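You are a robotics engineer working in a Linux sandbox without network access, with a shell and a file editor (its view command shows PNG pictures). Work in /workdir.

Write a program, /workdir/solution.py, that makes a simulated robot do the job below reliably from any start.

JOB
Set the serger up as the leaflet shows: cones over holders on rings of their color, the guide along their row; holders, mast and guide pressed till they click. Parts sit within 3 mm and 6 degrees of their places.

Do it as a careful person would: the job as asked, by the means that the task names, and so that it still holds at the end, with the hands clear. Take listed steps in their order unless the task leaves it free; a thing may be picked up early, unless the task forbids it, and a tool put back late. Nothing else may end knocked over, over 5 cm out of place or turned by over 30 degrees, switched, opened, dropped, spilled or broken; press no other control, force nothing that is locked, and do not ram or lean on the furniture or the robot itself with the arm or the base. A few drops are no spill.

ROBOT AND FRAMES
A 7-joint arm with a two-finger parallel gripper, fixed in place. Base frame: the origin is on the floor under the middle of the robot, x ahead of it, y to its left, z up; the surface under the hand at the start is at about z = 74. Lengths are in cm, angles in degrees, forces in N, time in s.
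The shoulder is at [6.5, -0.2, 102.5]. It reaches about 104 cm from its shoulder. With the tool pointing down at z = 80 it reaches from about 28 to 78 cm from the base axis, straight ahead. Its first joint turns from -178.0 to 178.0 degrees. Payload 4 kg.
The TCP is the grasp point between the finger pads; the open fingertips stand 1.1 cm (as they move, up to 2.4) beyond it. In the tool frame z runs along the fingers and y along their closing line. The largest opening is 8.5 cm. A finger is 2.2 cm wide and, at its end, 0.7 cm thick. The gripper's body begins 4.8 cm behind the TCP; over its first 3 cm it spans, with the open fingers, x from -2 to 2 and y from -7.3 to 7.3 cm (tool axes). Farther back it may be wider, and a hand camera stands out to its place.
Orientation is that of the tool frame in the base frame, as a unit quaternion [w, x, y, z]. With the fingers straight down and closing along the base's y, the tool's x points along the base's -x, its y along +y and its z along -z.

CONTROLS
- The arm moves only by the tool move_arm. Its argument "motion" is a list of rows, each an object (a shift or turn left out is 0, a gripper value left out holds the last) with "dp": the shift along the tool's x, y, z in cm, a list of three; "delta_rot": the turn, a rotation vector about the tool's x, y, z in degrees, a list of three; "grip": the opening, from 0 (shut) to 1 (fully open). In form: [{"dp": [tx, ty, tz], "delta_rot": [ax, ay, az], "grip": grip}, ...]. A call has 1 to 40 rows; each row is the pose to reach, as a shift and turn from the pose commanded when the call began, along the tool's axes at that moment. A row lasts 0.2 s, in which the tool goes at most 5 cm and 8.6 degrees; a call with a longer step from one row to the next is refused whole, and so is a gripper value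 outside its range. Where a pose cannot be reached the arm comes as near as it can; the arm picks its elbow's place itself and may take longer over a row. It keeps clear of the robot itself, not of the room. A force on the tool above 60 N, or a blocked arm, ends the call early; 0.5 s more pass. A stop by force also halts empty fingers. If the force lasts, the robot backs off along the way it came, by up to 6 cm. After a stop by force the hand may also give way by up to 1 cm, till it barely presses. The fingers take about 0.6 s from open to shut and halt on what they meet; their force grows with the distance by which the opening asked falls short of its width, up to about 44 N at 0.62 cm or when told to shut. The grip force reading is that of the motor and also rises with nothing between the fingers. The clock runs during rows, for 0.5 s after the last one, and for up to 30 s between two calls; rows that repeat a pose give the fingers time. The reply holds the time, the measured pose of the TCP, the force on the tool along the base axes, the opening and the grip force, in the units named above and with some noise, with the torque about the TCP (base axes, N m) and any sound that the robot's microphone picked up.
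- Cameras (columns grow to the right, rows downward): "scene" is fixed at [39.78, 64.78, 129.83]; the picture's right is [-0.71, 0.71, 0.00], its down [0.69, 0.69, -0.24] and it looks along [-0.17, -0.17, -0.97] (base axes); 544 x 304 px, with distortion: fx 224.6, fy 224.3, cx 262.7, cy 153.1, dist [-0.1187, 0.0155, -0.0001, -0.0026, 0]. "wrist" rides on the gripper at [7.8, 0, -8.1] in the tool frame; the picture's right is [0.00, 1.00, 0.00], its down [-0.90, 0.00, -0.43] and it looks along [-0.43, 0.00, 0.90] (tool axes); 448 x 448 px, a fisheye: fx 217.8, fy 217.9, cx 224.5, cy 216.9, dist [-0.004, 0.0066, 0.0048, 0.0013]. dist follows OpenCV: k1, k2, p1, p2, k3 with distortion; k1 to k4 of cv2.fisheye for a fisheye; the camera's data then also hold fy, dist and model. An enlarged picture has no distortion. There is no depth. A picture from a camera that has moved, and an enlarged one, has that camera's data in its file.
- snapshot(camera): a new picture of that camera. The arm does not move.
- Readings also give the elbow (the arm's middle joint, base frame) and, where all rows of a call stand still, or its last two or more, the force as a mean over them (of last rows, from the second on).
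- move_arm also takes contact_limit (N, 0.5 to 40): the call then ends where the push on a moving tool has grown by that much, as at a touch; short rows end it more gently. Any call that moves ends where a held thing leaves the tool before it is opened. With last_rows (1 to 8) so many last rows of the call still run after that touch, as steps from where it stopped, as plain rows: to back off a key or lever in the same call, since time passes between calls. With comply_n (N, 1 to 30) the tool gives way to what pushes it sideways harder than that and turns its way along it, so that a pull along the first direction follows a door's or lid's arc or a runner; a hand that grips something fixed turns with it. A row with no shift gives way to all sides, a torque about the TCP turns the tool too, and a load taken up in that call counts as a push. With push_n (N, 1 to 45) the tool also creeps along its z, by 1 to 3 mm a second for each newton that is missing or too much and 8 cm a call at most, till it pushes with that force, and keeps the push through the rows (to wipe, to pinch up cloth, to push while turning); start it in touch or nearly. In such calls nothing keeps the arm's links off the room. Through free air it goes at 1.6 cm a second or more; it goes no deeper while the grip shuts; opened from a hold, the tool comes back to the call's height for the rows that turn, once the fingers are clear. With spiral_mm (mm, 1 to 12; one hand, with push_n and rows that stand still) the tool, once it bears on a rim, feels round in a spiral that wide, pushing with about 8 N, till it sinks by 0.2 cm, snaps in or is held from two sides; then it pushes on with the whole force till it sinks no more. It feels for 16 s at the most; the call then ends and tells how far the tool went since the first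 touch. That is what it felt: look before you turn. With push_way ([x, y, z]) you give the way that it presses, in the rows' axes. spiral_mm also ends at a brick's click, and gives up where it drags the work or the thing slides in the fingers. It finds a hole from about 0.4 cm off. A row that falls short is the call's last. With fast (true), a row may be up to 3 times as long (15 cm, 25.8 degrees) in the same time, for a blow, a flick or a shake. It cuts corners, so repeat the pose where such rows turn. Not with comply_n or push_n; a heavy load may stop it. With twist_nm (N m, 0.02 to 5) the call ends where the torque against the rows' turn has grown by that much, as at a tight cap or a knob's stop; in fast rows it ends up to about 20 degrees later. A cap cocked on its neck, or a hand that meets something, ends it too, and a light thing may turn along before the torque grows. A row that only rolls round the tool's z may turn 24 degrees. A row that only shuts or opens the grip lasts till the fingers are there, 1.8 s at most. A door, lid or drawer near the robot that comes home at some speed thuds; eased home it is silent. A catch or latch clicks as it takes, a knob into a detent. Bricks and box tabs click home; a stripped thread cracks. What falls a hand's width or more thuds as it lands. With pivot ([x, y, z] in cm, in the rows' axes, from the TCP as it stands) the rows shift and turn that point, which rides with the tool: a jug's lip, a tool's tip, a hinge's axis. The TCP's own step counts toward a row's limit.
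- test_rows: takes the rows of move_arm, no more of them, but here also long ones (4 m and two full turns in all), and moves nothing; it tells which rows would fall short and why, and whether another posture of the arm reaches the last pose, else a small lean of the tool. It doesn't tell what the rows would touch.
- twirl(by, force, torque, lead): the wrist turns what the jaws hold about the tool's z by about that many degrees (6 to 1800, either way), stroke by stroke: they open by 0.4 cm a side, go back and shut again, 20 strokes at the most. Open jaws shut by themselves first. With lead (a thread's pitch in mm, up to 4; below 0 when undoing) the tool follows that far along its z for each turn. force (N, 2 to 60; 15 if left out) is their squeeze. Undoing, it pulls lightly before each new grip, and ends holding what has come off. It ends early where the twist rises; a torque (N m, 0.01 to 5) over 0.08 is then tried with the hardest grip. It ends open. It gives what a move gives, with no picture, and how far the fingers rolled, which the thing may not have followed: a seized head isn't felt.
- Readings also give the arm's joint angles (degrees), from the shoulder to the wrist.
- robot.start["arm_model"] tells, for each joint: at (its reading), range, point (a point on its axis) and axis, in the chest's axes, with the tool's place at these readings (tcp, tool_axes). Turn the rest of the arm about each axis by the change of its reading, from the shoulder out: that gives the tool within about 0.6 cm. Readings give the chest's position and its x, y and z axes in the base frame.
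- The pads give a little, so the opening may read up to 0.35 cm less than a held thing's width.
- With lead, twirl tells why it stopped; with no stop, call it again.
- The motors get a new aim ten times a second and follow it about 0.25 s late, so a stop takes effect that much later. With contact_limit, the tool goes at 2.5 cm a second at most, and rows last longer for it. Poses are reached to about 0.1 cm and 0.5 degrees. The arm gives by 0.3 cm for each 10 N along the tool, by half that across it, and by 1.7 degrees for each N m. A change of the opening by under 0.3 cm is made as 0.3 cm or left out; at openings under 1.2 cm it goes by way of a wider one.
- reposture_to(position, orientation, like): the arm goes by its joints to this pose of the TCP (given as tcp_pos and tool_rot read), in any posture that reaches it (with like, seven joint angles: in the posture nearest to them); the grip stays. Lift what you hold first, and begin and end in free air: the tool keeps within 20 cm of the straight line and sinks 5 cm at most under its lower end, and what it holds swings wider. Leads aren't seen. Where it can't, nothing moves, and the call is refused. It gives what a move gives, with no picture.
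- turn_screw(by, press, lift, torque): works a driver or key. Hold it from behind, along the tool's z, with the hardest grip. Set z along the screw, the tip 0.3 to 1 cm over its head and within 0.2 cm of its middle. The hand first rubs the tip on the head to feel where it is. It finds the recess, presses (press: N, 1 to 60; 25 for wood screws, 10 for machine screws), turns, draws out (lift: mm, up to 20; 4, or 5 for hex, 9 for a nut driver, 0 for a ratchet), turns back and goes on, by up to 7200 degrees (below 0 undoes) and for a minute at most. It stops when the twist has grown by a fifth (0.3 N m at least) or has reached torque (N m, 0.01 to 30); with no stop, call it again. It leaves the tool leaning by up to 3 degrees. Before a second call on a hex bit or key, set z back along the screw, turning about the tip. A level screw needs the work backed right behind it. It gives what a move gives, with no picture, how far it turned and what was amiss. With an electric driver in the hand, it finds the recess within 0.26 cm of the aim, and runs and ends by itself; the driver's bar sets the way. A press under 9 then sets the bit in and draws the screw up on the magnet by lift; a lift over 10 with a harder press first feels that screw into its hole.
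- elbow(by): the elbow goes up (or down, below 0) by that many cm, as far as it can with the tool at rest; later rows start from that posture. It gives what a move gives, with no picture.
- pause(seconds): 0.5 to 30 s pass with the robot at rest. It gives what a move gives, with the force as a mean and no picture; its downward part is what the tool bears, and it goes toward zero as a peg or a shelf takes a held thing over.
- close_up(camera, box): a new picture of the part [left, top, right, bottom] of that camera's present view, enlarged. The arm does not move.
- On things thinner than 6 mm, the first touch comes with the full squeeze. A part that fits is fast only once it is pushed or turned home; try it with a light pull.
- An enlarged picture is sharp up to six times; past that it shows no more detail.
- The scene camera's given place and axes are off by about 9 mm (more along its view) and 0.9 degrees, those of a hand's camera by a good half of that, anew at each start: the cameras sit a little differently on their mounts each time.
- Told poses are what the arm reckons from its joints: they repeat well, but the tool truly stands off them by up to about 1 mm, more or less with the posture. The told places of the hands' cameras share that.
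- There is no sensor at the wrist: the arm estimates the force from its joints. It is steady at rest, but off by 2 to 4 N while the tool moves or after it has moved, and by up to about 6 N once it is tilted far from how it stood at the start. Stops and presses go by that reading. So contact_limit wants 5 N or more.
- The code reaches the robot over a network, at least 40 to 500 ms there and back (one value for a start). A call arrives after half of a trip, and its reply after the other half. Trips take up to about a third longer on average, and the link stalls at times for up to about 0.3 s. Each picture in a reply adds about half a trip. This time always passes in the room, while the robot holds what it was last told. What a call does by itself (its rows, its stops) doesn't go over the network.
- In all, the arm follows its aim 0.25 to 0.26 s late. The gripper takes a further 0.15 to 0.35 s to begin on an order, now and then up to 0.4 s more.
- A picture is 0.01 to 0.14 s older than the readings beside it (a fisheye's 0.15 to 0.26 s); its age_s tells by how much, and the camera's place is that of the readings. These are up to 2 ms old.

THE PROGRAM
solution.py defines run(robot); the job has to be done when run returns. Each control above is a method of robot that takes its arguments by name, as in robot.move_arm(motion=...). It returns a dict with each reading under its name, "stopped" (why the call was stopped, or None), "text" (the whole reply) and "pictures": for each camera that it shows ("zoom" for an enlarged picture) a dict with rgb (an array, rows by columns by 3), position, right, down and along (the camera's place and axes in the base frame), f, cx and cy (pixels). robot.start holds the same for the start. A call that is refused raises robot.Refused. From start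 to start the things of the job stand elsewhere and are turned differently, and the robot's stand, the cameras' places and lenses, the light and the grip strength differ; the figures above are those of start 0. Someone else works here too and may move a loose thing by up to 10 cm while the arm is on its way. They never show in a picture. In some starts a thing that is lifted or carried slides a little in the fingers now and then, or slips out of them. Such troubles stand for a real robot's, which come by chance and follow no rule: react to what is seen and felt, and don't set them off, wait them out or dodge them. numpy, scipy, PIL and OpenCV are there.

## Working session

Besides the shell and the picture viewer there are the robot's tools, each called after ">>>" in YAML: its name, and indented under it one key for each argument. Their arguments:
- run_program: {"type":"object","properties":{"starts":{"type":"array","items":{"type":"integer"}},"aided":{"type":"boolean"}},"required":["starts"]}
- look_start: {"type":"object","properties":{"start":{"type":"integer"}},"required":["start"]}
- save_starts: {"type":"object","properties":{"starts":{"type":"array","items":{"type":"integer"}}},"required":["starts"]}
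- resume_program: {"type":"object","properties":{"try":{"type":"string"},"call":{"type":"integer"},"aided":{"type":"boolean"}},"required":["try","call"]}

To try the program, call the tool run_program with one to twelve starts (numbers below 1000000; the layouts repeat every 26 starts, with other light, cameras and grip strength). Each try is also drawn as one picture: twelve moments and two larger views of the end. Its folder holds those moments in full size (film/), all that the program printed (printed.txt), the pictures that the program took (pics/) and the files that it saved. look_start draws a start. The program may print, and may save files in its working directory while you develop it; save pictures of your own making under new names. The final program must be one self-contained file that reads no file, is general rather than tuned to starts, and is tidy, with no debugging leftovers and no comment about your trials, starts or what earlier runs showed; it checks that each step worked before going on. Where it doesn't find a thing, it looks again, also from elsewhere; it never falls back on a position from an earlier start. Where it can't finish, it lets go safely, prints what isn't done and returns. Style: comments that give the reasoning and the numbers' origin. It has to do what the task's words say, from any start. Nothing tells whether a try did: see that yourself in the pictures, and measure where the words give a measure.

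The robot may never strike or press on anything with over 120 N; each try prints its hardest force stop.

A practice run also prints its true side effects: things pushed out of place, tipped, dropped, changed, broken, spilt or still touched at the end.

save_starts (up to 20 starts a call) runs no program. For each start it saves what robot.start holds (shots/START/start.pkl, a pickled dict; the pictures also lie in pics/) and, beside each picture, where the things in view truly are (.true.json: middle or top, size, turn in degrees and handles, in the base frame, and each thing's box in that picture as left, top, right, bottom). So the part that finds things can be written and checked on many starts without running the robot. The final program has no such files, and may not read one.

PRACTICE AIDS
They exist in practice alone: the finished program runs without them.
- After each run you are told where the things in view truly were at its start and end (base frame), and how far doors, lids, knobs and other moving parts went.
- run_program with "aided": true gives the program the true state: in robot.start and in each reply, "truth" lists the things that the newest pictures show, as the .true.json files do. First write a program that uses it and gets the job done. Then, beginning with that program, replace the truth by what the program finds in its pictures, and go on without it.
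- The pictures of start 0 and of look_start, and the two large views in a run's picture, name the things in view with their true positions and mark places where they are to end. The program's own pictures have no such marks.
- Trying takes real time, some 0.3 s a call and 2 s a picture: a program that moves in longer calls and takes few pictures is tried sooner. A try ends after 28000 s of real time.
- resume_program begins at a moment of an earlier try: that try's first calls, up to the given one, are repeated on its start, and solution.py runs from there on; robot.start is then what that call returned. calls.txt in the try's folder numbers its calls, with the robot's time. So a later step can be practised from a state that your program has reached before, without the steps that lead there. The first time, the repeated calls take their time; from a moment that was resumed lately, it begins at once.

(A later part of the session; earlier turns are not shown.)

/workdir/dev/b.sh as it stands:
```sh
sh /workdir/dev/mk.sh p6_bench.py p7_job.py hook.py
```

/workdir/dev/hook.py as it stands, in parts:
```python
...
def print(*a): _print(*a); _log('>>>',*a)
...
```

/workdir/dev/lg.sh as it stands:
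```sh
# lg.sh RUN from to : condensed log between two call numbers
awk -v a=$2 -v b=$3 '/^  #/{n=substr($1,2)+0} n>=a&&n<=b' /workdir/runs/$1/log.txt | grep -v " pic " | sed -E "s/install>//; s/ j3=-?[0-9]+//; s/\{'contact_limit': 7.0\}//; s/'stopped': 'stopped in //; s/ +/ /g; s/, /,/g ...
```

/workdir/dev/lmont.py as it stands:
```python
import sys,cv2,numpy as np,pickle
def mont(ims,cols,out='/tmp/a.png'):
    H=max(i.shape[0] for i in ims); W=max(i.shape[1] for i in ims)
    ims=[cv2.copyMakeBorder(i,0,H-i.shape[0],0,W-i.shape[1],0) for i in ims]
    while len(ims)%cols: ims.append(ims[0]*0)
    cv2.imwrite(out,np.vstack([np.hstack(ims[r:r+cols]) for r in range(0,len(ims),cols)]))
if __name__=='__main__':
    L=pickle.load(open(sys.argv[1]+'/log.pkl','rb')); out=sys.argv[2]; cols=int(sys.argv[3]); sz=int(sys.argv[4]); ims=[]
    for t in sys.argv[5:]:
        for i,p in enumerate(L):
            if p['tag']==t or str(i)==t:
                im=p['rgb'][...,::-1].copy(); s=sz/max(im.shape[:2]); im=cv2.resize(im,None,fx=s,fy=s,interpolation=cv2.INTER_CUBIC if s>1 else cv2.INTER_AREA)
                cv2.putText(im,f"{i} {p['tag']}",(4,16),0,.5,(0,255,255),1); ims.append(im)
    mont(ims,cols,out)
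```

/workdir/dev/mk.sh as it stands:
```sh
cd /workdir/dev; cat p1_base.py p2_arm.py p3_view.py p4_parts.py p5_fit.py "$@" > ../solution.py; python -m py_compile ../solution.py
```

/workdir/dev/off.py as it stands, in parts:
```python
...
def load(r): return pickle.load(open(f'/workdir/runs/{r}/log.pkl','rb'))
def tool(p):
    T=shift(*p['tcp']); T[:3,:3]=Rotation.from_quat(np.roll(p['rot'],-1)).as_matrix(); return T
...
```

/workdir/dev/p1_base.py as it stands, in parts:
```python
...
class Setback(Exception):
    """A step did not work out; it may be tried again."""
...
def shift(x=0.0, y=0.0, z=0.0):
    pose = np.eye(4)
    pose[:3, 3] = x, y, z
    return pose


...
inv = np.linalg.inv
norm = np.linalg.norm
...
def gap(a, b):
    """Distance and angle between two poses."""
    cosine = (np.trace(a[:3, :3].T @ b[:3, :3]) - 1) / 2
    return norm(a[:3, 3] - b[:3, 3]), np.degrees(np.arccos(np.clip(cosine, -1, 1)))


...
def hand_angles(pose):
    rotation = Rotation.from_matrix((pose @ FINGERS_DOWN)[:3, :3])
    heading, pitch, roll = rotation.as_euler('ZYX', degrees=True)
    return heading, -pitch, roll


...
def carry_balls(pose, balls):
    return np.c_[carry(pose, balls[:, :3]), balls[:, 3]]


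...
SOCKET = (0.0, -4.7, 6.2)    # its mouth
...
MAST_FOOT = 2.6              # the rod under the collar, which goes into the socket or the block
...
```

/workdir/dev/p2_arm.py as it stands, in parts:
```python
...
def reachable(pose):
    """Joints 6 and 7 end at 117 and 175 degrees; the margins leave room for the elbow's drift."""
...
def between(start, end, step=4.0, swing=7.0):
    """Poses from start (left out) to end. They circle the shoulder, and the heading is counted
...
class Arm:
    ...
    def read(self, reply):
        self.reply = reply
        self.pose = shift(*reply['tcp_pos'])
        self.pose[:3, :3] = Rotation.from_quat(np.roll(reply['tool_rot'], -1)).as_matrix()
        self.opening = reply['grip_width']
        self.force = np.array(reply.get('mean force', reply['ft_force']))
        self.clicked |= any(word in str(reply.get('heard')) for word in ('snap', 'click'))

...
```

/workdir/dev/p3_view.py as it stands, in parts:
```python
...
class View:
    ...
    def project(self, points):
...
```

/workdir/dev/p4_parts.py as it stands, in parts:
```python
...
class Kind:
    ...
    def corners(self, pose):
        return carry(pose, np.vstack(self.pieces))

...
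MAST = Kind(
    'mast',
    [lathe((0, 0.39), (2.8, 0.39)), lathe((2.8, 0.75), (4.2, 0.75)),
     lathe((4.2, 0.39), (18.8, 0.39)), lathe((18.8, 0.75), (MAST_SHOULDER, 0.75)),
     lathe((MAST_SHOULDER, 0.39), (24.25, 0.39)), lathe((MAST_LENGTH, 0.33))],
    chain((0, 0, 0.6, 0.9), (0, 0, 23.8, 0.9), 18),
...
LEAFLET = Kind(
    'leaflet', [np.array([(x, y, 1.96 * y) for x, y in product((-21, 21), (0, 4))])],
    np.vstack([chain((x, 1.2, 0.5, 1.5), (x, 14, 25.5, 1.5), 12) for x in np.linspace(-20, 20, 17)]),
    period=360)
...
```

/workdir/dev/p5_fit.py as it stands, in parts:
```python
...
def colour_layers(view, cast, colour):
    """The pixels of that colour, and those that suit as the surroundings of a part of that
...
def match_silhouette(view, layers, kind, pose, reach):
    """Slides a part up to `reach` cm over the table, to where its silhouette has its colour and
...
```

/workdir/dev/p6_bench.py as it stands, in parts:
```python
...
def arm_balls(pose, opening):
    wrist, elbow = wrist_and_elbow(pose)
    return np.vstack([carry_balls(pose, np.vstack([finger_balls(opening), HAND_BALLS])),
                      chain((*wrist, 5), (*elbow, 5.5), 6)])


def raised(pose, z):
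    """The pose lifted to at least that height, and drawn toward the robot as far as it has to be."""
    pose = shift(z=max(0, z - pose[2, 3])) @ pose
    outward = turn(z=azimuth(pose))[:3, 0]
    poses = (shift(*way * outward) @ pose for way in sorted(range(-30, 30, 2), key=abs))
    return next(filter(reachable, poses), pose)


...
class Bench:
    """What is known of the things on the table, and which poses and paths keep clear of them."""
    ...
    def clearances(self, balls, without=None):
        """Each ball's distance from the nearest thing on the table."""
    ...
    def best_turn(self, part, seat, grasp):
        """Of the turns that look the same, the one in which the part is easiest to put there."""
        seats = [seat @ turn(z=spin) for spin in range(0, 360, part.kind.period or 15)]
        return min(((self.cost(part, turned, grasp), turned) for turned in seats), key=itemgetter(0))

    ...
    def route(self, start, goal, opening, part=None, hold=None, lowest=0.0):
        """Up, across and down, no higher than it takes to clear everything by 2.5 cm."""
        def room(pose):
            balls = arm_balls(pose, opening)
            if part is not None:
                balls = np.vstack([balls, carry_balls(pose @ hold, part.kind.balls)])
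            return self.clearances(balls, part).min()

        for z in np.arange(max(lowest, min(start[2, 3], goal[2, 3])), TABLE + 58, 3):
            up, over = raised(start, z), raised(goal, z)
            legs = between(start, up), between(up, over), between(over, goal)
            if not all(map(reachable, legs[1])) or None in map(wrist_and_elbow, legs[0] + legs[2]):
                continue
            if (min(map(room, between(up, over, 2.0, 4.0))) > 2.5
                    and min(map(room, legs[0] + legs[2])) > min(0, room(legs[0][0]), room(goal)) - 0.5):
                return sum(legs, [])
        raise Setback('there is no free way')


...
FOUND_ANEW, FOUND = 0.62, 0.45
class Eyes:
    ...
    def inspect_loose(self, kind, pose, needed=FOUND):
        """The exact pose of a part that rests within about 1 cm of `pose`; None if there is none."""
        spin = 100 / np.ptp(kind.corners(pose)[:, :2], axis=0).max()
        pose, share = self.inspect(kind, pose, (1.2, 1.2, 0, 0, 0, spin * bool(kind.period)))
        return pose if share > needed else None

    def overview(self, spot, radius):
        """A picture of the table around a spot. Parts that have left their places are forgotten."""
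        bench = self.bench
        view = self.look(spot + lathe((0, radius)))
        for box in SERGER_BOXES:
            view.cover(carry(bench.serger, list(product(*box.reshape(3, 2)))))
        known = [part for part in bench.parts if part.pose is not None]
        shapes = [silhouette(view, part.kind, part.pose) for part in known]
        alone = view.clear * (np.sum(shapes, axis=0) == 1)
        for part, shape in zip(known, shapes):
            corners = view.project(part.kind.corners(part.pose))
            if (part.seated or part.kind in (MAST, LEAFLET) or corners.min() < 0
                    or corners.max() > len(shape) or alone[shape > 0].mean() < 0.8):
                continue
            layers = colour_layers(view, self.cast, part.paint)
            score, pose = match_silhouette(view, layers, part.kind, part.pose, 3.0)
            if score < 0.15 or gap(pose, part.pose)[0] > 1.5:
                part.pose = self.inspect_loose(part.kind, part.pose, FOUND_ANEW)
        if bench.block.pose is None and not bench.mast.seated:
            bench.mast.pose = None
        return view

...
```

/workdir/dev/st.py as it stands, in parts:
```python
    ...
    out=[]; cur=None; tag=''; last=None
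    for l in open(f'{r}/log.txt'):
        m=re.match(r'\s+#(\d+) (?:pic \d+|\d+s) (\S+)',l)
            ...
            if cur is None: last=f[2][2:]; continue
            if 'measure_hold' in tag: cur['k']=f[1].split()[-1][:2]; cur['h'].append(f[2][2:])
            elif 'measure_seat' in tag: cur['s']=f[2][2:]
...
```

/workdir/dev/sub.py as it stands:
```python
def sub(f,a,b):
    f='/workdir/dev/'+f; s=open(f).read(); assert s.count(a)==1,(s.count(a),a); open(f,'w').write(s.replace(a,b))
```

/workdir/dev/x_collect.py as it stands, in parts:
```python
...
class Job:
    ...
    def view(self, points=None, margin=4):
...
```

```bash
cd /workdir/dev && cat >> off.py <<'EOF'
exec(open('/workdir/dev/p6_bench.py').read())
def bench_of(p):
    b=Bench(); b.serger=p['serger']
    for q,(a,c,T,s) in zip(b.parts,p['parts']): q.pose=T; q.seated=s
    return b
EOF
cat > t1.py <<'EOF'
exec(open('/workdir/dev/off.py').read())
for r in ('020_start4','020_start8'):
    p=load(r)[-1]; b=bench_of(p); start=tool(p); hold=inv(start)@p['args'][-1][4]; part=b.mast
    c,seat=b.best_turn(part,b.serger@shift(*SOCKET)@shift(z=-MAST_FOOT),inv(hold)); goal=shift(z=6.1)@seat@inv(hold)
    print(r,c,np.round(hand_angles(start)),np.round(hand_angles(goal)),start[:3,3],goal[:3,3])
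    def room(pose):
        balls=np.vstack([arm_balls(pose,1.5),carry_balls(pose@hold,MAST.balls)]); return round(b.clearances(balls,part).min(),1)
    for z in np.arange(102,132,3):
        up,over=raised(start,z),raised(goal,z); legs=between(start,up),between(up,over),between(over,goal)
        try: print(z,up[:3,3],over[:3,3],''.join('01'[int(reachable(q))] for q in legs[1]),[float(min(map(room,l))) for l in legs])
        except Exception as e: print(z,e)
EOF
python t1.py; grep -h "scan p" ../runs/020_start5/log.txt | awk '{print $1,$2}' | tr '\n' ' '; tail -qn1 ../runs/020_*/log.txt | tr '\n' ' '
```

```text
020_start4 9.12582367443623 [39. 20. -0.] [105.  21.  -1.] [ 64.07  41.47 101.72] [ 51.11  10.92 105.21]
102 [ 64.07  41.47 102.  ] [ 51.11  10.92 105.21] 1111111111 [2.6, -2.9, 0.5]
105 [ 64.07  41.47 105.  ] [ 51.11  10.92 105.21] 1111111111 [5.5, -3.1, 0.5]
108 [ 64.07  41.47 108.  ] [ 51.11  10.92 108.  ] 1111111111 [5.4, -2.3, 0.5]
111 [ 64.07  41.47 111.  ] [ 51.11  10.92 111.  ] 1111111111 [5.3, 0.7, 0.5]
114 [ 62.44  40.31 114.  ] [ 51.11  10.92 114.  ] 1111111111 [5.3, 2.2, 0.5]
117 [ 60.81  39.15 117.  ] [ 51.11  10.92 117.  ] 1111111111 [5.9, 2.2, 0.5]
120 [ 59.19  37.98 120.  ] [ 49.17  10.45 120.  ] 1111111111 [5.8, 2.4, 0.5]
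123 [ 57.56  36.82 123.  ] [ 51.11  10.92 123.  ] 1111111000 [5.7, 3.8, 0.5]
126 [ 54.3  34.5 126. ] [ 51.11  10.92 126.  ] 1111100000 [5.6, 6.3, 0.5]
129 cannot unpack non-iterable NoneType object
020_start8 9.051148053153398 [-14.  30.  -0.] [-120.   30.    0.] [ 82.47 -14.88 101.78] [ 51.45 -27.87 105.17]
102 [ 82.47 -14.88 102.  ] [ 51.45 -27.87 105.17] 1111111111111111 [2.6, -2.9, 0.5]
105 [ 82.47 -14.88 105.  ] [ 51.45 -27.87 105.17] 1111111111111111 [5.5, -3.0, 0.5]
108 [ 82.47 -14.88 108.  ] [ 51.45 -27.87 108.  ] 1111111111111111 [5.4, -2.2, 0.5]
111 [ 82.47 -14.88 111.  ] [ 51.45 -27.87 111.  ] 1111111111111111 [5.4, 0.7, 0.5]
114 [ 80.51 -14.5  114.  ] [ 51.45 -27.87 114.  ] 1111111111111111 [5.4, 2.2, 0.5]
117 [ 78.54 -14.12 117.  ] [ 49.75 -26.83 117.  ] 1111111111111111 [6.1, 2.4, 0.5]
120 [ 76.58 -13.73 120.  ] [ 44.63 -23.69 120.  ] 1111111111111111 [5.9, 1.6, 0.5]
123 cannot unpack non-iterable NoneType object
126 cannot unpack non-iterable NoneType object
129 cannot unpack non-iterable NoneType object
#13 34s #25 59s #30 77s #32 93s #33 95s #37 109s #67 179s #101 242s #133 298s #163 369s #192 422s #221 472s #252 525s #281 576s #317 636s #355 705s #356 706s cpu 65 cpu 62 cpu 75 cpu 67 cpu 64 cpu 66 cpu 52 cpu 76 
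```

```bash
cd /workdir/dev && cat > sl.py <<'EOF'
# sl.py RUN.. : in-hand fits that moved much or are far from truth
import sys,re,numpy as np
V=lambda s:np.array(s.split(),float)
for r in sys.argv[1:]:
    pair=[]
    for l in open(f'{r}/log.txt'):
        m=re.match(r'\s+#(\d+) (pic \d+|\d+s) (\S+)',l)
        if m: n,pic,tag=m.groups(); pair=[]
        f=re.match(r'\s+fit (.*?) (\d\.\d\d) at \[(.*?)\] tilt ([\d.]+) moved \[(.*?)\] \[(.*?)\] ?(?:truth off \[(.*?)\] tilt (\d+))?',l)
        if f and 'measure_hold' in tag:
            pair.append(f)
            if len(pair)==2:
                w,q=pair; c=w if float(w[2])>float(q[2])+.06 else q
                off=V(c[7]) if c[7] else np.zeros(3)
                if abs(V(c[5])).max()>.3 or abs(V(c[6])).max()>3 or abs(off).max()>.3 or float(c[2])<.5:
                    print(r.split('/')[-1],n,pic,tag.replace('install>','').replace('>measure_hold>look',''),c[1],w[2],q[2],'mv',V(c[5]),V(c[6]),'tilt',c[4],c[8],'off',off)
EOF
python sl.py ../runs/020_*; grep -h -B3 -A3 "left the tool" ../runs/0{03,04,05,06,07,08,09,10,11}_start5/{log,printed}.txt 2>/dev/null | cut -c1-220 | head -30
```

```text
020_start0 69 pic 38 put holder 0.71 0.46 mv [-0.3  -0.01 -0.72] [ 0.1 -0.2 -0. ] tilt 0.4 0 off [ 0.06  0.07 -0.02]
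020_start2 67 pic 35 put holder 0.76 0.48 mv [-0.31 -0.01 -0.57] [-0.1  0.1 -0. ] tilt 0.7 0 off [-0.13  0.06 -0.08]
020_start2 84 pic 42 put holder 0.77 0.60 mv [0.19 0.03 0.03] [-0.8  3.3 -0. ] tilt 3.3 3 off [-0.12 -0.05  0.01]
020_start2 129 pic 57 put holder 0.72 0.37 mv [-0.21 -0.03 -0.81] [-0.2  0.3  0. ] tilt 0.8 0 off [-0.16  0.04 -0.03]
020_start2 162 pic 68 put holder 0.76 0.74 mv [-0.15  0.03 -0.31] [-0.  0.  0.] tilt 0.8 0 off [-0.14  0.03 -0.11]
020_start2 335 pic 138 put guide 0.64 0.62 mv [0.1  0.01 0.34] [-0.   0.   0.3] tilt 0.4 1 off [ 0.14 -0.01 -0.06]
020_start3 70 pic 38 put holder 0.74 0.28 mv [-0.48  0.   -0.7 ] [-0.4 -0.5 -0. ] tilt 0.6 0 off [-0.19  0.02 -0.05]
020_start3 135 pic 60 put holder 0.73 0.50 mv [-0.16  0.   -0.45] [-0.3  0.1 -0. ] tilt 0.6 0 off [-0.14 -0.05 -0.06]
020_start3 172 pic 71 put holder 0.71 0.30 mv [-0.26  0.01 -0.74] [-0.2  0.7 -0. ] tilt 0.8 0 off [-0.13 -0.03 -0.05]
020_start4 66 pic 34 put holder 0.72 0.68 mv [-0.31  0.02 -0.33] [-0.  0.  0.] tilt 0.7 0 off [ 0.03 -0.22 -0.13]
020_start4 129 pic 56 put holder 0.80 0.51 mv [-0.18  0.01 -0.66] [ 0.2  0.5 -0. ] tilt 0.5 0 off [ 0.05 -0.19 -0.05]
020_start5 63 pic 33 put holder 0.71 0.59 mv [-0.24  0.02 -0.33] [-0.  -1.5 -0. ] tilt 0.8 0 off [-0.18  0.01 -0.05]
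020_start5 268 pic 107 put cone 0.79 0.49 mv [-0.02 -0.04  0.56] [ 0.3 -0.  -0. ] tilt 0.4 0 off [-0.12  0.04 -0.05]
020_start8 126 pic 57 put holder 0.78 0.43 mv [-0.2   0.01 -0.73] [-0.3  0.1 -0. ] tilt 0.4 0 off [0.04 0.11 0.  ]
  #164 pic 57 do>show>view
lifted expected [52.91 34.05 79.01] true [52.9, 34.0, 84.6] [79.0, 90.2] 0 -110.0
travel z (np.float64(99.61), np.float64(1.8999999999999988)) 0
  #165 290s do>travel p[52.44, 32.41, 99.65] a[53.7, -0.2, -0.3] F[1.1, -0.9, 0.2] w3.84 f1 j3=-6  {'stopped': 'stopped in row 6: the held thing left the tool; the commanded pose is now the measured one', 'heard': 'thud'
cpu 4
                                                                                                                                                                                                                            
Traceback (most recent call last):
--
                                        ~~~~~~~~^^^^^^^^^
  File "solution.py", line 263, in follow
    raise Setback(f"the arm stopped short ({self.reply['stopped'] or 'out of reach'})")
<run_path>.Setback: the arm stopped short (stopped in row 6: the held thing left the tool; the commanded pose is now the measured one)
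--
  #6 95s  p[62.95, 21.24, 81.57] a[30.1, 0.3, 0.1] F[-0.8, -1.0, 2.4] w3.52 f0 j3=17  
  #7 97s  p[62.95, 21.29, 81.45] a[30.2, 0.9, -0.3] F[-1.3, -1.0, 24.0] w3.32 f5 j3=17  
  #8 98s  p[62.94, 21.3, 81.47] a[30.3, 0.8, -0.5] F[4.1, 0.7, 9.9] w3.28 f2 j3=17  
  #9 99s  p[62.66, 21.06, 81.73] a[30.1, -0.1, -0.1] F[0.3, -1.4, 0.8] w3.52 f0 j3=17  {'stopped': 'stopped in row 2: the held thing left the tool'}
  #10 101s  p[62.65, 21.04, 82.7] a[30.1, -0.0, -0.1] F[1.3, -2.3, 0.0] w3.52 f0 j3=17  
  #11 102s  p[62.64, 21.06, 83.78] a[30.1, -0.0, -0.1] F[-0.2, -2.4, -1.7] w3.52 f0 j3=17  
  #12 104s  p[62.63, 21.06, 83.76] a[30.1, -0.1, -0.1] F[-0.2, -2.4, -1.8] w3.52 f0 j3=17  
--
  #139 pic 46 do>do1>show>view
lifted expected [63.6  58.34 78.96] true [63.6, 58.4, 84.5] [78.9, 90.1] 0 103.0
travel z (np.float64(99.79), np.float64(2.9000000000000057)) 0
  #140 256s do>do1>travel p[63.37, 26.54, 99.79] a[-20.9, 29.9, 0.1] F[0.7, 0.1, 0.1] w0.0 f34 j3=29  {'stopped': 'stopped in row 13: the held thing left the tool', 'heard': 'thud'}
SLIPPED serger cone
  #141 259s do p[63.37, 26.55, 99.78] a[-20.7, 29.9, -0.1] F[1.1, -0.7, 0.2] w0.0 f34 j3=29 {'seconds': 2} 
  #142 pic 47 do>refresh>view
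```

```bash
cd /workdir/dev && python - <<'EOF'
from sub import sub
sub('p6_bench.py','''        """Up, across and down, no higher than it takes to clear everything by 2.5 cm."""''','''        """Up, across and down, no higher than it takes to clear everything by 2.5 cm;
        where no height gives that much, the one with the most room."""''')
sub('p6_bench.py','''        for z in np.arange(max(lowest''','''        best, most = None, 0.8
        for z in np.arange(max(lowest''')
sub('p6_bench.py','''            if (min(map(room, between(up, over, 2.0, 4.0))) > 2.5
                    and min(map(room, legs[0] + legs[2])) > min(0, room(legs[0][0]), room(goal)) - 0.5):
                return sum(legs, [])
        raise Setback('there is no free way')''','''            across = min(map(room, between(up, over, 2.0, 4.0)))
            if across > most and min(map(room, legs[0] + legs[2])) > min(0, room(legs[0][0]), room(goal)) - 0.5:
                best, most = sum(legs, []), across + 0.3
            if most > 2.8:
                break
        if best is None:
            raise Setback('there is no free way')
        return best''')
sub('p6_bench.py','''            corners = view.project(part.kind.corners(part.pose))
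            if (part.seated or part.kind in (MAST, LEAFLET) or corners.min() < 0
                    or corners.max() > len(shape) or alone[shape > 0].mean() < 0.8):
                continue
            layers = colour_layers(view, self.cast, part.paint)
            score, pose = match_silhouette(view, layers, part.kind, part.pose, 3.0)
            if score < 0.15 or gap(pose, part.pose)[0] > 1.5:
                part.pose = self.inspect_loose(part.kind, part.pose, FOUND_ANEW)''','''            corners = view.project(part.kind.corners(part.pose))
            if (part.seated or part.kind in (MAST, LEAFLET) or norm(part.pose[:2, 3] - spot[:2]) > radius
                    or corners.min() < 0 or corners.max() > len(shape) or alone[shape > 0].mean() < 0.7):
                continue
            coloured, _ = colour_layers(view, self.cast, part.paint)
            if np.average(coloured, weights=alone * shape) < 0.6:
                part.pose = self.inspect_loose(part.kind, part.pose)''')
EOF
sh b.sh
```

```text
(no output)
```

>>> run_program:
  starts: [8,9,10,11,12,13,14,15,16,17,18,19]
  aided: true

```text
start 8: the program ran to its end; ended at 565 s after 392 calls; force stops 0; side effects: none; picture: runs/021_start8/film.png
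truly, at the start (base frame, cm): serger cone middle [62.7, -1.6, 79.6], turned -129.0 degrees; serger cone middle [86.6, -6.1, 79.6], turned -140.0 degrees; serger cone middle [65.2, -18.7, 79.6], turned -168.0 degrees; serger cone middle [77.6, 3.4, 79.6], turned -34.0 degrees; trim catcher middle [25.1, -59.2, 76.5], turned 39.0 degrees; cone holder middle [71.0, 12.2, 76.0], turned 2.0 degrees; cone holder middle [55.2, -10.5, 76.0], turned -140.0 degrees; cone holder middle [70.2, -27.1, 76.0], turned -67.0 degrees; cone holder middle [72.1, -6.8, 76.0], turned -41.0 degrees; thread mast middle [82.7, -15.1, 87.0], turned -133.0 degrees; thread guide middle [31.0, -50.2, 75.2], turned 142.0 degrees
truly, at the end (base frame, cm): serger cone middle [46.5, -16.8, 82.8], turned -145.0 degrees; serger cone middle [52.0, -22.2, 82.8], turned -171.0 degrees; serger cone middle [57.3, -27.6, 82.8], turned -153.0 degrees; serger cone middle [62.7, -33.0, 82.8], turned -109.0 degrees; trim catcher middle [30.1, -38.2, 77.5], turned 135.0 degrees; thread mast middle [51.3, -28.3, 89.8], turned 120.0 degrees; thread guide middle [51.3, -28.3, 101.5], turned -45.0 degrees
done

start 9: the program ran to its end; ended at 700 s after 451 calls; force stops 0; side effects: none; picture: runs/021_start9/film.png
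truly, at the start (base frame, cm): serger cone middle [61.6, 58.8, 79.6], turned 109.0 degrees; serger cone middle [52.4, 33.9, 79.6], turned -90.0 degrees; serger cone middle [48.3, 45.6, 79.6], turned -62.0 degrees; serger cone middle [46.0, 56.0, 79.6], turned 108.0 degrees; trim catcher middle [56.3, -34.5, 76.5], turned -66.0 degrees; cone holder middle [37.5, 27.0, 76.0], turned 48.0 degrees; cone holder middle [71.0, 25.9, 76.0], turned -106.0 degrees; cone holder middle [46.9, 23.0, 76.0], turned -2.0 degrees; cone holder middle [60.7, 29.0, 76.0], turned 95.0 degrees; thread mast middle [59.9, 44.3, 87.0], turned -53.0 degrees
truly, at the end (base frame, cm): serger cone middle [40.0, 16.0, 82.8], turned 64.0 degrees; serger cone middle [47.6, 16.0, 82.8], turned -104.0 degrees; serger cone middle [55.1, 16.0, 82.8], turned -62.0 degrees; serger cone middle [62.7, 16.0, 82.8], turned 93.0 degrees; trim catcher middle [43.3, -10.7, 77.5], turned 179.0 degrees; thread mast middle [51.3, 11.3, 89.8], turned 0.0 degrees; thread guide middle [51.3, 11.3, 101.5], turned 180.0 degrees
done

start 10: the program ran to its end; ended at 615 s after 404 calls; force stops 0; side effects: none; picture: runs/021_start10/film.png
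truly, at the start (base frame, cm): serger cone middle [28.7, 56.9, 79.6], turned -38.0 degrees; serger cone middle [15.4, 52.4, 79.6], turned -72.0 degrees; serger cone middle [22.4, 43.9, 79.6], turned 8.0 degrees; serger cone middle [22.9, 63.3, 79.6], turned -42.0 degrees; trim catcher middle [70.7, -2.9, 76.5], turned -33.0 degrees; cone holder middle [46.3, 59.9, 76.0], turned -4.0 degrees; cone holder middle [39.1, 44.3, 76.0], turned -126.0 degrees; cone holder middle [4.7, 60.2, 76.0], turned 170.0 degrees; cone holder middle [19.0, 78.5, 76.0], turned 81.0 degrees; thread mast middle [31.5, 71.0, 87.0], turned -44.0 degrees; thread guide middle [68.3, 16.6, 75.2], turned -119.0 degrees
truly, at the end (base frame, cm): serger cone middle [38.1, 32.5, 82.8], turned -68.0 degrees; serger cone middle [43.5, 37.9, 82.8], turned -102.0 degrees; serger cone middle [48.9, 43.1, 82.8], turned 23.0 degrees; serger cone middle [54.3, 48.6, 82.8], turned -43.0 degrees; trim catcher middle [59.6, 16.0, 77.5], turned 45.0 degrees; thread mast middle [49.5, 37.2, 89.8], turned -151.0 degrees; thread guide middle [49.5, 37.2, 101.5], turned -135.0 degrees
done

start 11: the program ran to its end; ended at 590 s after 396 calls; force stops 0; side effects: none; picture: runs/021_start11/film.png
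truly, at the start (base frame, cm): serger cone middle [19.5, 53.9, 79.6], turned -146.0 degrees; serger cone middle [8.1, 48.8, 79.6], turned -140.0 degrees; serger cone middle [47.0, 54.6, 79.6], turned -128.0 degrees; serger cone middle [12.6, 59.0, 79.6], turned -134.0 degrees; trim catcher middle [56.8, 4.8, 76.5], turned 39.0 degrees; cone holder middle [-3.4, 58.0, 76.0], turned 90.0 degrees; cone holder middle [20.9, 26.8, 76.0], turned -19.0 degrees; cone holder middle [29.6, 47.5, 76.0], turned -128.0 degrees; cone holder middle [36.9, 61.0, 76.0], turned 78.0 degrees; thread mast middle [23.2, 71.4, 87.0], turned -75.0 degrees; thread guide middle [67.3, 24.1, 75.2], turned 119.0 degrees; mast block middle [23.2, 71.4, 75.7], turned -75.0 degrees
truly, at the end (base frame, cm): serger cone middle [23.9, 32.4, 82.8], turned -160.0 degrees; serger cone middle [29.3, 37.9, 82.8], turned -170.0 degrees; serger cone middle [34.6, 43.2, 82.8], turned -98.0 degrees; serger cone middle [40.0, 48.6, 82.8], turned -149.0 degrees; trim catcher middle [45.4, 15.9, 77.5], turned 46.0 degrees; thread mast middle [35.4, 37.2, 89.8], turned -180.0 degrees; thread guide middle [35.4, 37.2, 101.5], turned -135.0 degrees
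holder: things are no longer where they were
done

start 12: the program ran to its end; ended at 444 s after 203 calls; force stops 0; side effects: none; picture: runs/021_start12/film.png
truly, at the start (base frame, cm): serger cone middle [51.8, 43.1, 79.6], turned -104.0 degrees; serger cone middle [39.9, 61.1, 79.6], turned 62.0 degrees; serger cone middle [57.0, 66.8, 79.6], turned -71.0 degrees; serger cone middle [63.8, 34.9, 79.6], turned -174.0 degrees; cone holder middle [39.9, 47.9, 76.0], turned 151.0 degrees; cone holder middle [49.7, 35.1, 76.0], turned -89.0 degrees; cone holder middle [43.5, 27.1, 76.0], turned -158.0 degrees; cone holder middle [77.3, 19.8, 76.0], turned 24.0 degrees; thread mast middle [59.4, 55.2, 87.0], turned -116.0 degrees; thread guide middle [52.8, -20.3, 75.2], turned 148.0 degrees
truly, at the end (base frame, cm): serger cone middle [51.8, 43.1, 79.6], turned -104.0 degrees; serger cone middle [39.9, 61.1, 79.6], turned 62.0 degrees; serger cone middle [57.0, 66.8, 79.6], turned -71.0 degrees; serger cone middle [63.8, 34.9, 79.6], turned -174.0 degrees; cone holder middle [39.9, 47.9, 76.0], turned 151.0 degrees; cone holder middle [49.7, 35.1, 76.0], turned -89.0 degrees; cone holder middle [67.7, 21.0, 79.2], turned 142.0 degrees; cone holder middle [77.3, 19.8, 76.0], turned 24.0 degrees; thread mast middle [59.4, 55.2, 87.0], turned -116.0 degrees; thread guide middle [52.8, -20.3, 75.2], turned 148.0 degrees
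holder: there is no free way
holder: there is no free way
holder: there is no free way
Not done: the holder could not be seated

start 13: the program ran to its end; ended at 574 s after 402 calls; force stops 0; side effects: none; picture: runs/021_start13/film.png
truly, at the start (base frame, cm): serger cone middle [45.5, 25.9, 79.6], turned 28.0 degrees; serger cone middle [37.0, 49.8, 79.6], turned 18.0 degrees; serger cone middle [62.4, 58.3, 79.6], turned -9.0 degrees; serger cone middle [48.8, 45.2, 79.6], turned -76.0 degrees; trim catcher middle [47.5, -26.4, 76.5], turned -51.0 degrees; cone holder middle [41.0, 35.4, 76.0], turned 105.0 degrees; cone holder middle [32.2, 39.3, 76.0], turned -31.0 degrees; cone holder middle [58.2, 24.9, 76.0], turned -100.0 degrees; cone holder middle [65.6, 30.0, 76.0], turned -93.0 degrees; thread mast middle [64.2, 44.1, 87.0], turned -75.0 degrees
truly, at the end (base frame, cm): serger cone middle [39.9, 16.0, 82.8], turned 13.0 degrees; serger cone middle [47.5, 15.9, 82.8], turned -27.0 degrees; serger cone middle [55.1, 16.0, 82.8], turned -84.0 degrees; serger cone middle [62.8, 16.0, 82.8], turned -76.0 degrees; trim catcher middle [43.3, -10.7, 77.5], turned -179.0 degrees; thread mast middle [51.3, 11.3, 89.8], turned -15.0 degrees; thread guide middle [51.3, 11.3, 101.5], turned 0.0 degrees
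done

start 14: the program ran to its end; ended at 692 s after 418 calls; force stops 0; side effects: none; picture: runs/021_start14/film.png
truly, at the start (base frame, cm): serger cone middle [38.9, -13.6, 79.6], turned -35.0 degrees; serger cone middle [82.2, 11.6, 79.6], turned 23.0 degrees; serger cone middle [65.5, 3.6, 79.6], turned 146.0 degrees; serger cone middle [73.6, -2.9, 79.6], turned -97.0 degrees; trim catcher middle [32.3, -62.9, 76.5], turned 11.0 degrees; cone holder middle [56.8, -5.7, 76.0], turned 167.0 degrees; cone holder middle [56.6, -17.8, 76.0], turned 158.0 degrees; cone holder middle [92.2, -7.7, 76.0], turned 70.0 degrees; cone holder middle [70.1, -27.6, 76.0], turned 30.0 degrees; thread mast middle [76.4, -16.8, 87.0], turned -137.0 degrees; thread guide middle [50.8, -57.6, 75.2], turned 173.0 degrees; mast block middle [76.4, -16.8, 75.7], turned -137.0 degrees
truly, at the end (base frame, cm): serger cone middle [46.7, -16.9, 82.8], turned -49.0 degrees; serger cone middle [52.1, -22.3, 82.8], turned -37.0 degrees; serger cone middle [57.3, -27.6, 82.8], turned 146.0 degrees; serger cone middle [62.8, -33.0, 82.8], turned -97.0 degrees; trim catcher middle [30.2, -38.3, 77.5], turned 135.0 degrees; thread mast middle [51.3, -28.3, 89.8], turned -60.0 degrees; thread guide middle [51.3, -28.3, 101.5], turned 135.0 degrees
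trim catcher: things are no longer where they were
done

start 15: the program ran to its end; ended at 814 s after 469 calls; force stops 0; side effects: sg catcher is still touched; picture: runs/021_start15/film.png
truly, at the start (base frame, cm): serger cone middle [46.4, 37.5, 79.6], turned -87.0 degrees; serger cone middle [38.2, 41.5, 79.6], turned -86.0 degrees; serger cone middle [36.3, 28.3, 79.6], turned -79.0 degrees; serger cone middle [51.6, 52.1, 79.6], turned 39.0 degrees; trim catcher middle [65.9, -27.7, 76.5], turned 73.0 degrees; cone holder middle [70.7, 24.5, 76.0], turned 100.0 degrees; cone holder middle [47.7, 64.1, 76.0], turned 36.0 degrees; cone holder middle [70.7, 15.4, 76.0], turned -123.0 degrees; cone holder middle [47.0, 26.7, 76.0], turned -20.0 degrees; thread mast middle [59.7, 41.3, 87.0], turned -81.0 degrees; thread guide middle [68.3, -11.5, 75.2], turned -169.0 degrees; mast block middle [59.7, 41.3, 75.7], turned -81.0 degrees
truly, at the end (base frame, cm): serger cone middle [39.9, 16.0, 82.8], turned -102.0 degrees; serger cone middle [47.5, 16.0, 82.8], turned -70.0 degrees; serger cone middle [55.1, 16.0, 82.8], turned -79.0 degrees; serger cone middle [62.7, 15.9, 82.8], turned 39.0 degrees; trim catcher middle [65.9, -27.5, 81.8], turned 73.0 degrees; thread mast middle [51.3, 11.3, 89.8], turned -30.0 degrees; thread guide middle [51.3, 11.3, 101.5], turned -180.0 degrees
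trim catcher: there is no room for the hand at its place
trim catcher: there is no room for the hand at its place
trim catcher: there is no room for the hand at its place
Not done: the trim catcher could not be seated

start 16: the program ran to its end; ended at 667 s after 425 calls; force stops 0; side effects: none; picture: runs/021_start16/film.png
truly, at the start (base frame, cm): serger cone middle [42.3, 29.2, 79.6], turned -177.0 degrees; serger cone middle [37.5, 46.2, 79.6], turned -15.0 degrees; serger cone middle [62.1, 20.6, 79.6], turned -164.0 degrees; serger cone middle [50.7, 43.6, 79.6], turned 156.0 degrees; trim catcher middle [40.0, -42.5, 76.5], turned 40.0 degrees; cone holder middle [56.0, 31.4, 76.0], turned -18.0 degrees; cone holder middle [41.2, 16.2, 76.0], turned -7.0 degrees; cone holder middle [51.3, 12.7, 76.0], turned 56.0 degrees; cone holder middle [63.1, 45.8, 76.0], turned -150.0 degrees; thread mast middle [69.1, 30.5, 87.0], turned -95.0 degrees; thread guide middle [68.2, -28.0, 75.2], turned 155.0 degrees
truly, at the end (base frame, cm): serger cone middle [39.9, 6.1, 82.8], turned 153.0 degrees; serger cone middle [47.4, 6.1, 82.8], turned -74.0 degrees; serger cone middle [55.1, 6.0, 82.8], turned -134.0 degrees; serger cone middle [62.6, 6.0, 82.8], turned 153.0 degrees; trim catcher middle [43.3, -20.5, 77.5], turned 1.0 degrees; thread mast middle [51.3, 1.3, 89.8], turned 163.0 degrees; thread guide middle [51.3, 1.3, 101.5], turned -180.0 degrees
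cone: it slipped out of the fingers
done

start 17: the program ran to its end; ended at 658 s after 418 calls; force stops 0; side effects: none; picture: runs/021_start17/film.png
truly, at the start (base frame, cm): serger cone middle [4.2, 56.8, 79.6], turned -49.0 degrees; serger cone middle [-6.5, 62.0, 79.6], turned -30.0 degrees; serger cone middle [5.5, 44.5, 79.6], turned -157.0 degrees; serger cone middle [-2.7, 49.3, 79.6], turned 141.0 degrees; trim catcher middle [53.6, 11.4, 76.5], turned -37.0 degrees; cone holder middle [10.3, 36.6, 76.0], turned 169.0 degrees; cone holder middle [13.7, 50.6, 76.0], turned -19.0 degrees; cone holder middle [17.2, 60.5, 76.0], turned -17.0 degrees; cone holder middle [25.7, 65.8, 76.0], turned 5.0 degrees; thread mast middle [13.2, 76.5, 87.0], turned -75.0 degrees; thread guide middle [49.0, 23.9, 75.2], turned 31.0 degrees; mast block middle [13.2, 76.5, 75.7], turned -75.0 degrees
truly, at the end (base frame, cm): serger cone middle [16.9, 39.5, 82.8], turned -70.0 degrees; serger cone middle [22.4, 44.8, 82.8], turned -45.0 degrees; serger cone middle [27.7, 50.2, 82.8], turned -158.0 degrees; serger cone middle [33.0, 55.7, 82.8], turned 126.0 degrees; trim catcher middle [38.2, 23.1, 77.5], turned -136.0 degrees; thread mast middle [28.3, 44.3, 89.8], turned 163.0 degrees; thread guide middle [28.3, 44.3, 101.5], turned -135.0 degrees
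cone: it slipped out of the fingers
done

start 18: the program ran to its end; ended at 530 s after 385 calls; force stops 0; side effects: none; picture: runs/021_start18/film.png
truly, at the start (base frame, cm): serger cone middle [17.5, 62.3, 79.6], turned -42.0 degrees; serger cone middle [-3.7, 65.9, 79.6], turned -119.0 degrees; serger cone middle [17.3, 43.1, 79.6], turned 80.0 degrees; serger cone middle [7.9, 74.4, 79.6], turned 156.0 degrees; trim catcher middle [64.3, -2.1, 76.5], turned 155.0 degrees; cone holder middle [6.3, 48.3, 76.0], turned 144.0 degrees; cone holder middle [23.8, 51.1, 76.0], turned 93.0 degrees; cone holder middle [17.2, 28.9, 76.0], turned 50.0 degrees; cone holder middle [36.0, 55.8, 76.0], turned 96.0 degrees; thread mast middle [23.6, 73.6, 87.0], turned -46.0 degrees; thread guide middle [57.5, 19.1, 75.2], turned -132.0 degrees
truly, at the end (base frame, cm): serger cone middle [24.1, 32.3, 82.8], turned -57.0 degrees; serger cone middle [29.4, 37.7, 82.8], turned -165.0 degrees; serger cone middle [34.7, 43.2, 82.8], turned 95.0 degrees; serger cone middle [40.0, 48.6, 82.8], turned 81.0 degrees; trim catcher middle [45.3, 15.9, 77.5], turned 47.0 degrees; thread mast middle [35.4, 37.2, 89.8], turned -152.0 degrees; thread guide middle [35.4, 37.2, 101.5], turned 45.0 degrees
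done

start 19: the program ran to its end; ended at 624 s after 337 calls; force stops 0; side effects: sg guide is still touched; picture: runs/021_start19/film.png
truly, at the start (base frame, cm): serger cone middle [74.6, -14.3, 79.6], turned -88.0 degrees; serger cone middle [49.7, -3.0, 79.6], turned -118.0 degrees; serger cone middle [62.7, 2.5, 79.6], turned -99.0 degrees; serger cone middle [74.1, 11.2, 79.6], turned -16.0 degrees; trim catcher middle [20.2, -50.0, 76.5], turned 172.0 degrees; cone holder middle [62.2, 15.2, 76.0], turned 41.0 degrees; cone holder middle [55.3, 9.9, 76.0], turned -74.0 degrees; cone holder middle [72.5, -1.0, 76.0], turned -119.0 degrees; cone holder middle [62.3, -11.4, 76.0], turned 79.0 degrees; thread mast middle [82.8, -6.2, 87.0], turned -123.0 degrees; thread guide middle [45.8, -47.4, 75.2], turned -46.0 degrees
truly, at the end (base frame, cm): serger cone middle [46.7, -9.8, 82.8], turned -88.0 degrees; serger cone middle [52.0, -15.2, 82.8], turned -133.0 degrees; serger cone middle [57.4, -20.6, 82.8], turned -99.0 degrees; serger cone middle [62.7, -26.0, 82.8], turned -31.0 degrees; trim catcher middle [20.2, -50.0, 76.5], turned 172.0 degrees; thread mast middle [51.3, -21.2, 89.8], turned 119.0 degrees; thread guide middle [45.7, -47.4, 80.7], turned -46.0 degrees
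guide: there is no free way
guide: there is no free way
guide: there is no free way
Not done: the guide could not be seated
```

```bash
cd /workdir/dev; python st.py ../runs/021_* | sed -E 's/(ho|co):[0-9/]+ p1S? F(0|18|30|40) L[0-9]+ \| //g' | grep -v "^ *#[0-9]* done"; python sl.py ../runs/021_* | grep -v "put holder" | cut -c5-; grep -h -B4 -A1 "left the tool" ../runs/021_*/log.txt | cut -c1-220
```

```text
021_start10 ma:59/70/81/75 p1 F30 L9 | gu:76/64/64/85 p1 F30 L2 | ca:84/76/66/73 p1 F0 L2 | 
021_start11 
   #112 holder: things are no longer where they were | ma:60/68/84/76 p1 F18 L3 | gu:81/64/62/79 p1 F18 L3 | ca:81/65/72/84 p1 F0 L2 | 
021_start12 
   #154 holder: there is no free way | 
   #190 holder: there is no free way | 
   #201 holder: there is no free way | 
   #203 Not done: the holder could not be seated
021_start13 ma:63/75/88/73 p1 F30 L4 | gu:83/68/67/86 p1 F18 L5 | ca:81/60/70/82 p1 F0 L2 | 
021_start14 ma:67/71/85/73 p1 F30 L5 | gu:79/64/69/82 p1 F30 L8 | 
   #388 trim catcher: things are no longer where they were | ca:79/76/00/79 p1 F0 L1 | 
021_start15 ma:62/66/87/75 p1 F30 L9 | gu:78/69/59/86 p1 F30 L4 | 
   #467 trim catcher: there is no room for the hand at its place | 
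   #468 trim catcher: there is no room for the hand at its place | 
   #469 trim catcher: there is no room for the hand at its place | 
   #469 Not done: the trim catcher could not be seated
021_start16 
   #191 cone: it slipped out of the fingers | ma:63/73/87/74 p1 F30 L4 | gu:80/62/65/84 p1 F30 L5 | ca:87/68/71/86 p1S F8 L2 | 
021_start17 
   #276 cone: it slipped out of the fingers | ma:62/52/69/78 p1 F30 L4 | gu:79/64/66/82 p1 F30 L5 | ca:85/73/68/82 p1 F0 L3 | 
021_start18 ma:57/67/85/75 p1 F40 L6 | gu:77/61/58/86 p1 F30 L4 | ca:73/71/65/86 p1 F0 L2 | 
021_start19 ma:62/56/53/74 p1 F30 L7 | 
   #333 guide: there is no free way | 
   #335 guide: there is no free way | 
   #337 guide: there is no free way | 
   #337 Not done: the guide could not be seated
021_start8 ma:58/55/72/77 p1 F30 L7 | gu:82/64/64/86 p1 F30 L5 | ca:80/72/64/85 p1 F0 L3 | 
021_start9 ma:69/69/82/74 p1 F30 L3 | gu:76/62/65/81 p1 F30 L5 | ca:86/70/65/81 p1 F0 L2 | 
start11 206 pic 86 put cone 0.75 0.72 mv [-0.02  0.   -0.01] [ 0. -0.  0.] tilt 0.2 0 off [ 0.31  0.07 -0.1 ]
start15 294 pic 132 put>enter cone 0.74 0.72 mv [-0.01 -0.01  0.01] [-0.  0. -0.] tilt 0.2 0 off [-0.1   0.31 -0.14]
start15 296 pic 133 put cone 0.77 0.74 mv [-0.02 -0.01  0.02] [-0.  0. -0.] tilt 0.3 0 off [-0.09  0.34 -0.13]
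start15 317 pic 140 put cone 0.75 0.74 mv [-0.04 -0.12  0.05] [-0.  0.  0.] tilt 0.0 0 off [-0.09  0.31 -0.09]
start15 319 pic 141 put cone 0.77 0.76 mv [-0.03 -0.02 -0.  ] [-0.  0.  0.] tilt 0.0 0 off [-0.05  0.32 -0.11]
start16 214 pic 84 put cone 0.78 0.55 mv [ 0.01 -0.08  0.53] [ 0.4 -0.1 -0. ] tilt 0.5 0 off [ 0.18 -0.06  0.12]
start17 299 pic 117 put cone 0.78 0.47 mv [-0.06 -0.03  0.44] [ 0.3 -0.1  0. ] tilt 0.2 0 off [ 0.05 -0.01 -0.15]
start18 316 pic 128 put mast 0.75 0.67 mv [-0.04  0.07 -0.53] [-0.2 -0.8  0. ] tilt 0.4 0 off [ 0.17 -0.06 -0.04]
  #189 319s install>pick>go p[50.93, 43.54, 88.11] a[44.9, -0.0, 0.3] F[0.4, 0.3, -2.3] w4.89 f37 j3=-3  
  #190 pic 76 install>put>measure_hold>look
     fit cone 0.74 at [-0.29 37.47  5.44] tilt 0.4 moved [-0.01  0.12 -0.01] [ 0.2 -0.   0. ] truth off [ 0.21 -0.04 -0.13] tilt 0
     fit cone 0.73 at [-0.27 37.45  5.44] tilt 0.2 moved [-0.01  0.15 -0.  ] [-0.  0.  0.] truth off [ 0.22 -0.05 -0.13] tilt 0
  #191 322s install>put p[57.12, 33.1, 97.16] a[40.5, 0.3, 0.0] F[1.3, -0.1, -0.3] w2.16 f2 j3=-3  {'stopped': 'stopped in row 7: the held thing left the tool', 'heard': 'thud'}
>>> cone: it slipped out of the fingers
--
  #274 450s install>pick>go p[4.28, 56.86, 88.2] a[90.0, 0.1, 0.1] F[0.0, 0.3, -0.5] w4.91 f43 j3=-24  
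  #275 pic 109 install>put>measure_hold>look
     fit cone 0.77 at [-8.09 21.24  5.49] tilt 0.1 moved [-0.01 -0.    0.06] [-0.   0.1  0. ] truth off [ 0.11  0.03 -0.08] tilt 0
     fit cone 0.77 at [-8.09 21.25  5.52] tilt 0.0 moved [ 0.   -0.01  0.03] [ 0. -0.  0.] truth off [ 0.11  0.05 -0.05] tilt 0
  #276 452s install>put p[11.28, 49.38, 97.2] a[83.1, -0.0, 0.2] F[-1.2, 1.0, 1.1] w3.36 f2 j3=-25  {'stopped': 'stopped in row 6: the held thing left the tool', 'heard': 'thud'}
>>> cone: it slipped out of the fingers
```

```bash
cd /workdir/dev && grep -h -B6 "no longer" ../runs/021_start1[14]/log.txt | cut -c1-200; for s in 12 15 19; do echo == $s; grep -h -B7 -m1 ">>> " ../runs/021_start$s/log.txt | cut -c1-180; done; df -h /workdir | tail -1; du -sh ../runs
```

```text
  #109 pic 51 install>pick>inspect_loose>inspect>look
     fit holder 0.79 at [17.97 10.94  0.  ] tilt 0.0 moved [0.1  0.01 0.  ] [0. 0. 0.] truth off [ 0.23 -0.    0.  ] tilt 0
  #110 193s install>pick>feel p[37.14, 60.95, 81.97] a[60.0, -0.7, -0.0] F[1.4, -0.2, -0.4] w3.96 f0 j3=-6 {'contact_limit': 7.0} 
  #111 pic 52 install>pick>overview>look
  #112 pic 53 install>pick>overview>inspect_loose>inspect>look
     fit holder 0.13 at [17.58 11.5   0.  ] tilt 0.0 moved [-0.67  0.12  0.  ] [0. 0. 0.] truth off [4.65 1.42 0.  ] tilt 0
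>>> holder: things are no longer where they were
--
  #385 pic 167 install>pick>inspect_loose>inspect>look
     fit trim catcher 0.81 at [ 10.96 -42.73   0.  ] tilt 0.0 moved [-0.07 -0.01  0.  ] [ 0.  0. -0.] truth off [-0.02 -0.02  0.  ] tilt 0
  #386 646s install>pick>feel p[36.93, -61.48, 83.04] a[-78.5, 30.1, -0.1] F[-0.7, -1.2, 0.1] w1.89 f0 j3=31 {'contact_limit': 7.0} 
  #387 pic 168 install>pick>overview>look
  #388 pic 169 install>pick>overview>inspect_loose>inspect>look
     fit trim catcher 0.14 at [ 10.83 -43.06   0.  ] tilt 0.0 moved [-0.33 -0.14  0.  ] [ 0.   0.  -0.9] truth off [5.56 6.04 0.  ] tilt 0
>>> trim catcher: things are no longer where they were
== 12
  #148 306s install>pick>search>scan p[64.13, -11.57, 110.81] a[-11.4, 16.6, 0.0] F[-1.1, -1.2, -0.8] w8.5 f0 j3=11  
  #149 310s install>pick>search>scan p[47.67, -36.6, 110.88] a[-41.3, 14.8, 0.1] F[-0.8, -0.5, 0.8] w8.5 f0 j3=23  
  #150 pic 79 install>pick>search>scan>overview>look
  #151 315s install>pick>search>scan p[68.04, 20.57, 111.03] a[18.1, 27.3, 0.1] F[-1.0, -1.6, -1.0] w8.5 f0 j3=2  
  #152 318s install>pick>search>scan p[42.95, 61.78, 110.96] a[59.3, 36.0, -0.1] F[-0.3, -0.8, 0.1] w8.5 f0 j3=-7  
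  #153 pic 80 install>pick>search>scan>overview>look
  #154 321s install>pick>grip p[42.95, 61.76, 110.99] a[59.3, 36.0, -0.1] F[-0.4, -0.8, 0.1] w3.98 f0 j3=-7  
>>> holder: there is no free way
== 15
  #463 809s install>pick>feel p[67.13, -22.7, 79.1] a[-17.2, 20.1, 0.1] F[-0.6, 0.1, 0.0] w1.89 f0 j3=17 {'contact_limit': 7.0} 
  #464 810s install>pick>settle p[67.08, -22.81, 79.16] a[-17.2, 20.1, 0.1] F[-1.9, -0.1, -0.1] w1.89 f0 j3=17  
  #465 812s install>pick>grip p[67.12, -22.84, 79.3] a[-17.0, 20.1, -0.5] F[-0.8, -1.3, 3.0] w0.33 f39 j3=18  
  #466 813s install>pick>go p[67.09, -22.83, 84.64] a[-17.2, 20.1, 0.3] F[-0.9, 0.7, -1.5] w0.27 f39 j3=20  
  #467 pic 203 install>put>measure_hold>look
     fit trim catcher 0.76 at [ 14.87 -43.32   5.26] tilt 1.1 moved [ 0.02 -0.18  0.03] [0.3 0.2 0.3] truth off [ 0.16  0.2  -0.04] tilt 2
     fit trim catcher 0.76 at [ 14.86 -43.32   5.25] tilt 1.1 moved [ 0.   -0.17  0.03] [0.3 0.1 0.2] truth off [ 0.15  0.19 -0.04] tilt 2
>>> trim catcher: there is no room for the hand at its place
== 19
  #329 615s install>pick>feel p[45.6, -47.55, 77.85] a[-135.8, -10.1, 0.4] F[-0.2, 0.8, -1.4] w3.75 f0 j3=1 {'contact_limit': 7.0} 
  #330 617s install>pick>grip p[45.59, -47.55, 77.89] a[-135.8, -10.1, 0.4] F[-0.4, 0.7, -0.8] w2.21 f37 j3=1  
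  #331 619s install>pick>go p[45.56, -47.62, 83.37] a[-135.8, -10.0, 0.5] F[-1.4, -0.1, -1.9] w2.21 f37 j3=2  
  #332 pic 133 install>put>measure_hold>look
  #333 pic 134 install>put>measure_hold>look
     fit guide 0.71 at [ 14.15 -27.2    5.4 ] tilt 0.3 moved [-0.09  0.13  0.09] [ 0.2  0.  -0.2] truth off [ 0.06  0.13 -0.1 ] tilt 0
     fit guide 0.69 at [ 14.14 -27.24   5.45] tilt 0.2 moved [-0.06  0.14  0.04] [ 0.   0.  -0.3] truth off [ 0.02  0.1  -0.05] tilt 0
>>> guide: there is no free way
/dev/vda        252G  3.2G   79G   4% /
1.7G	../runs
```

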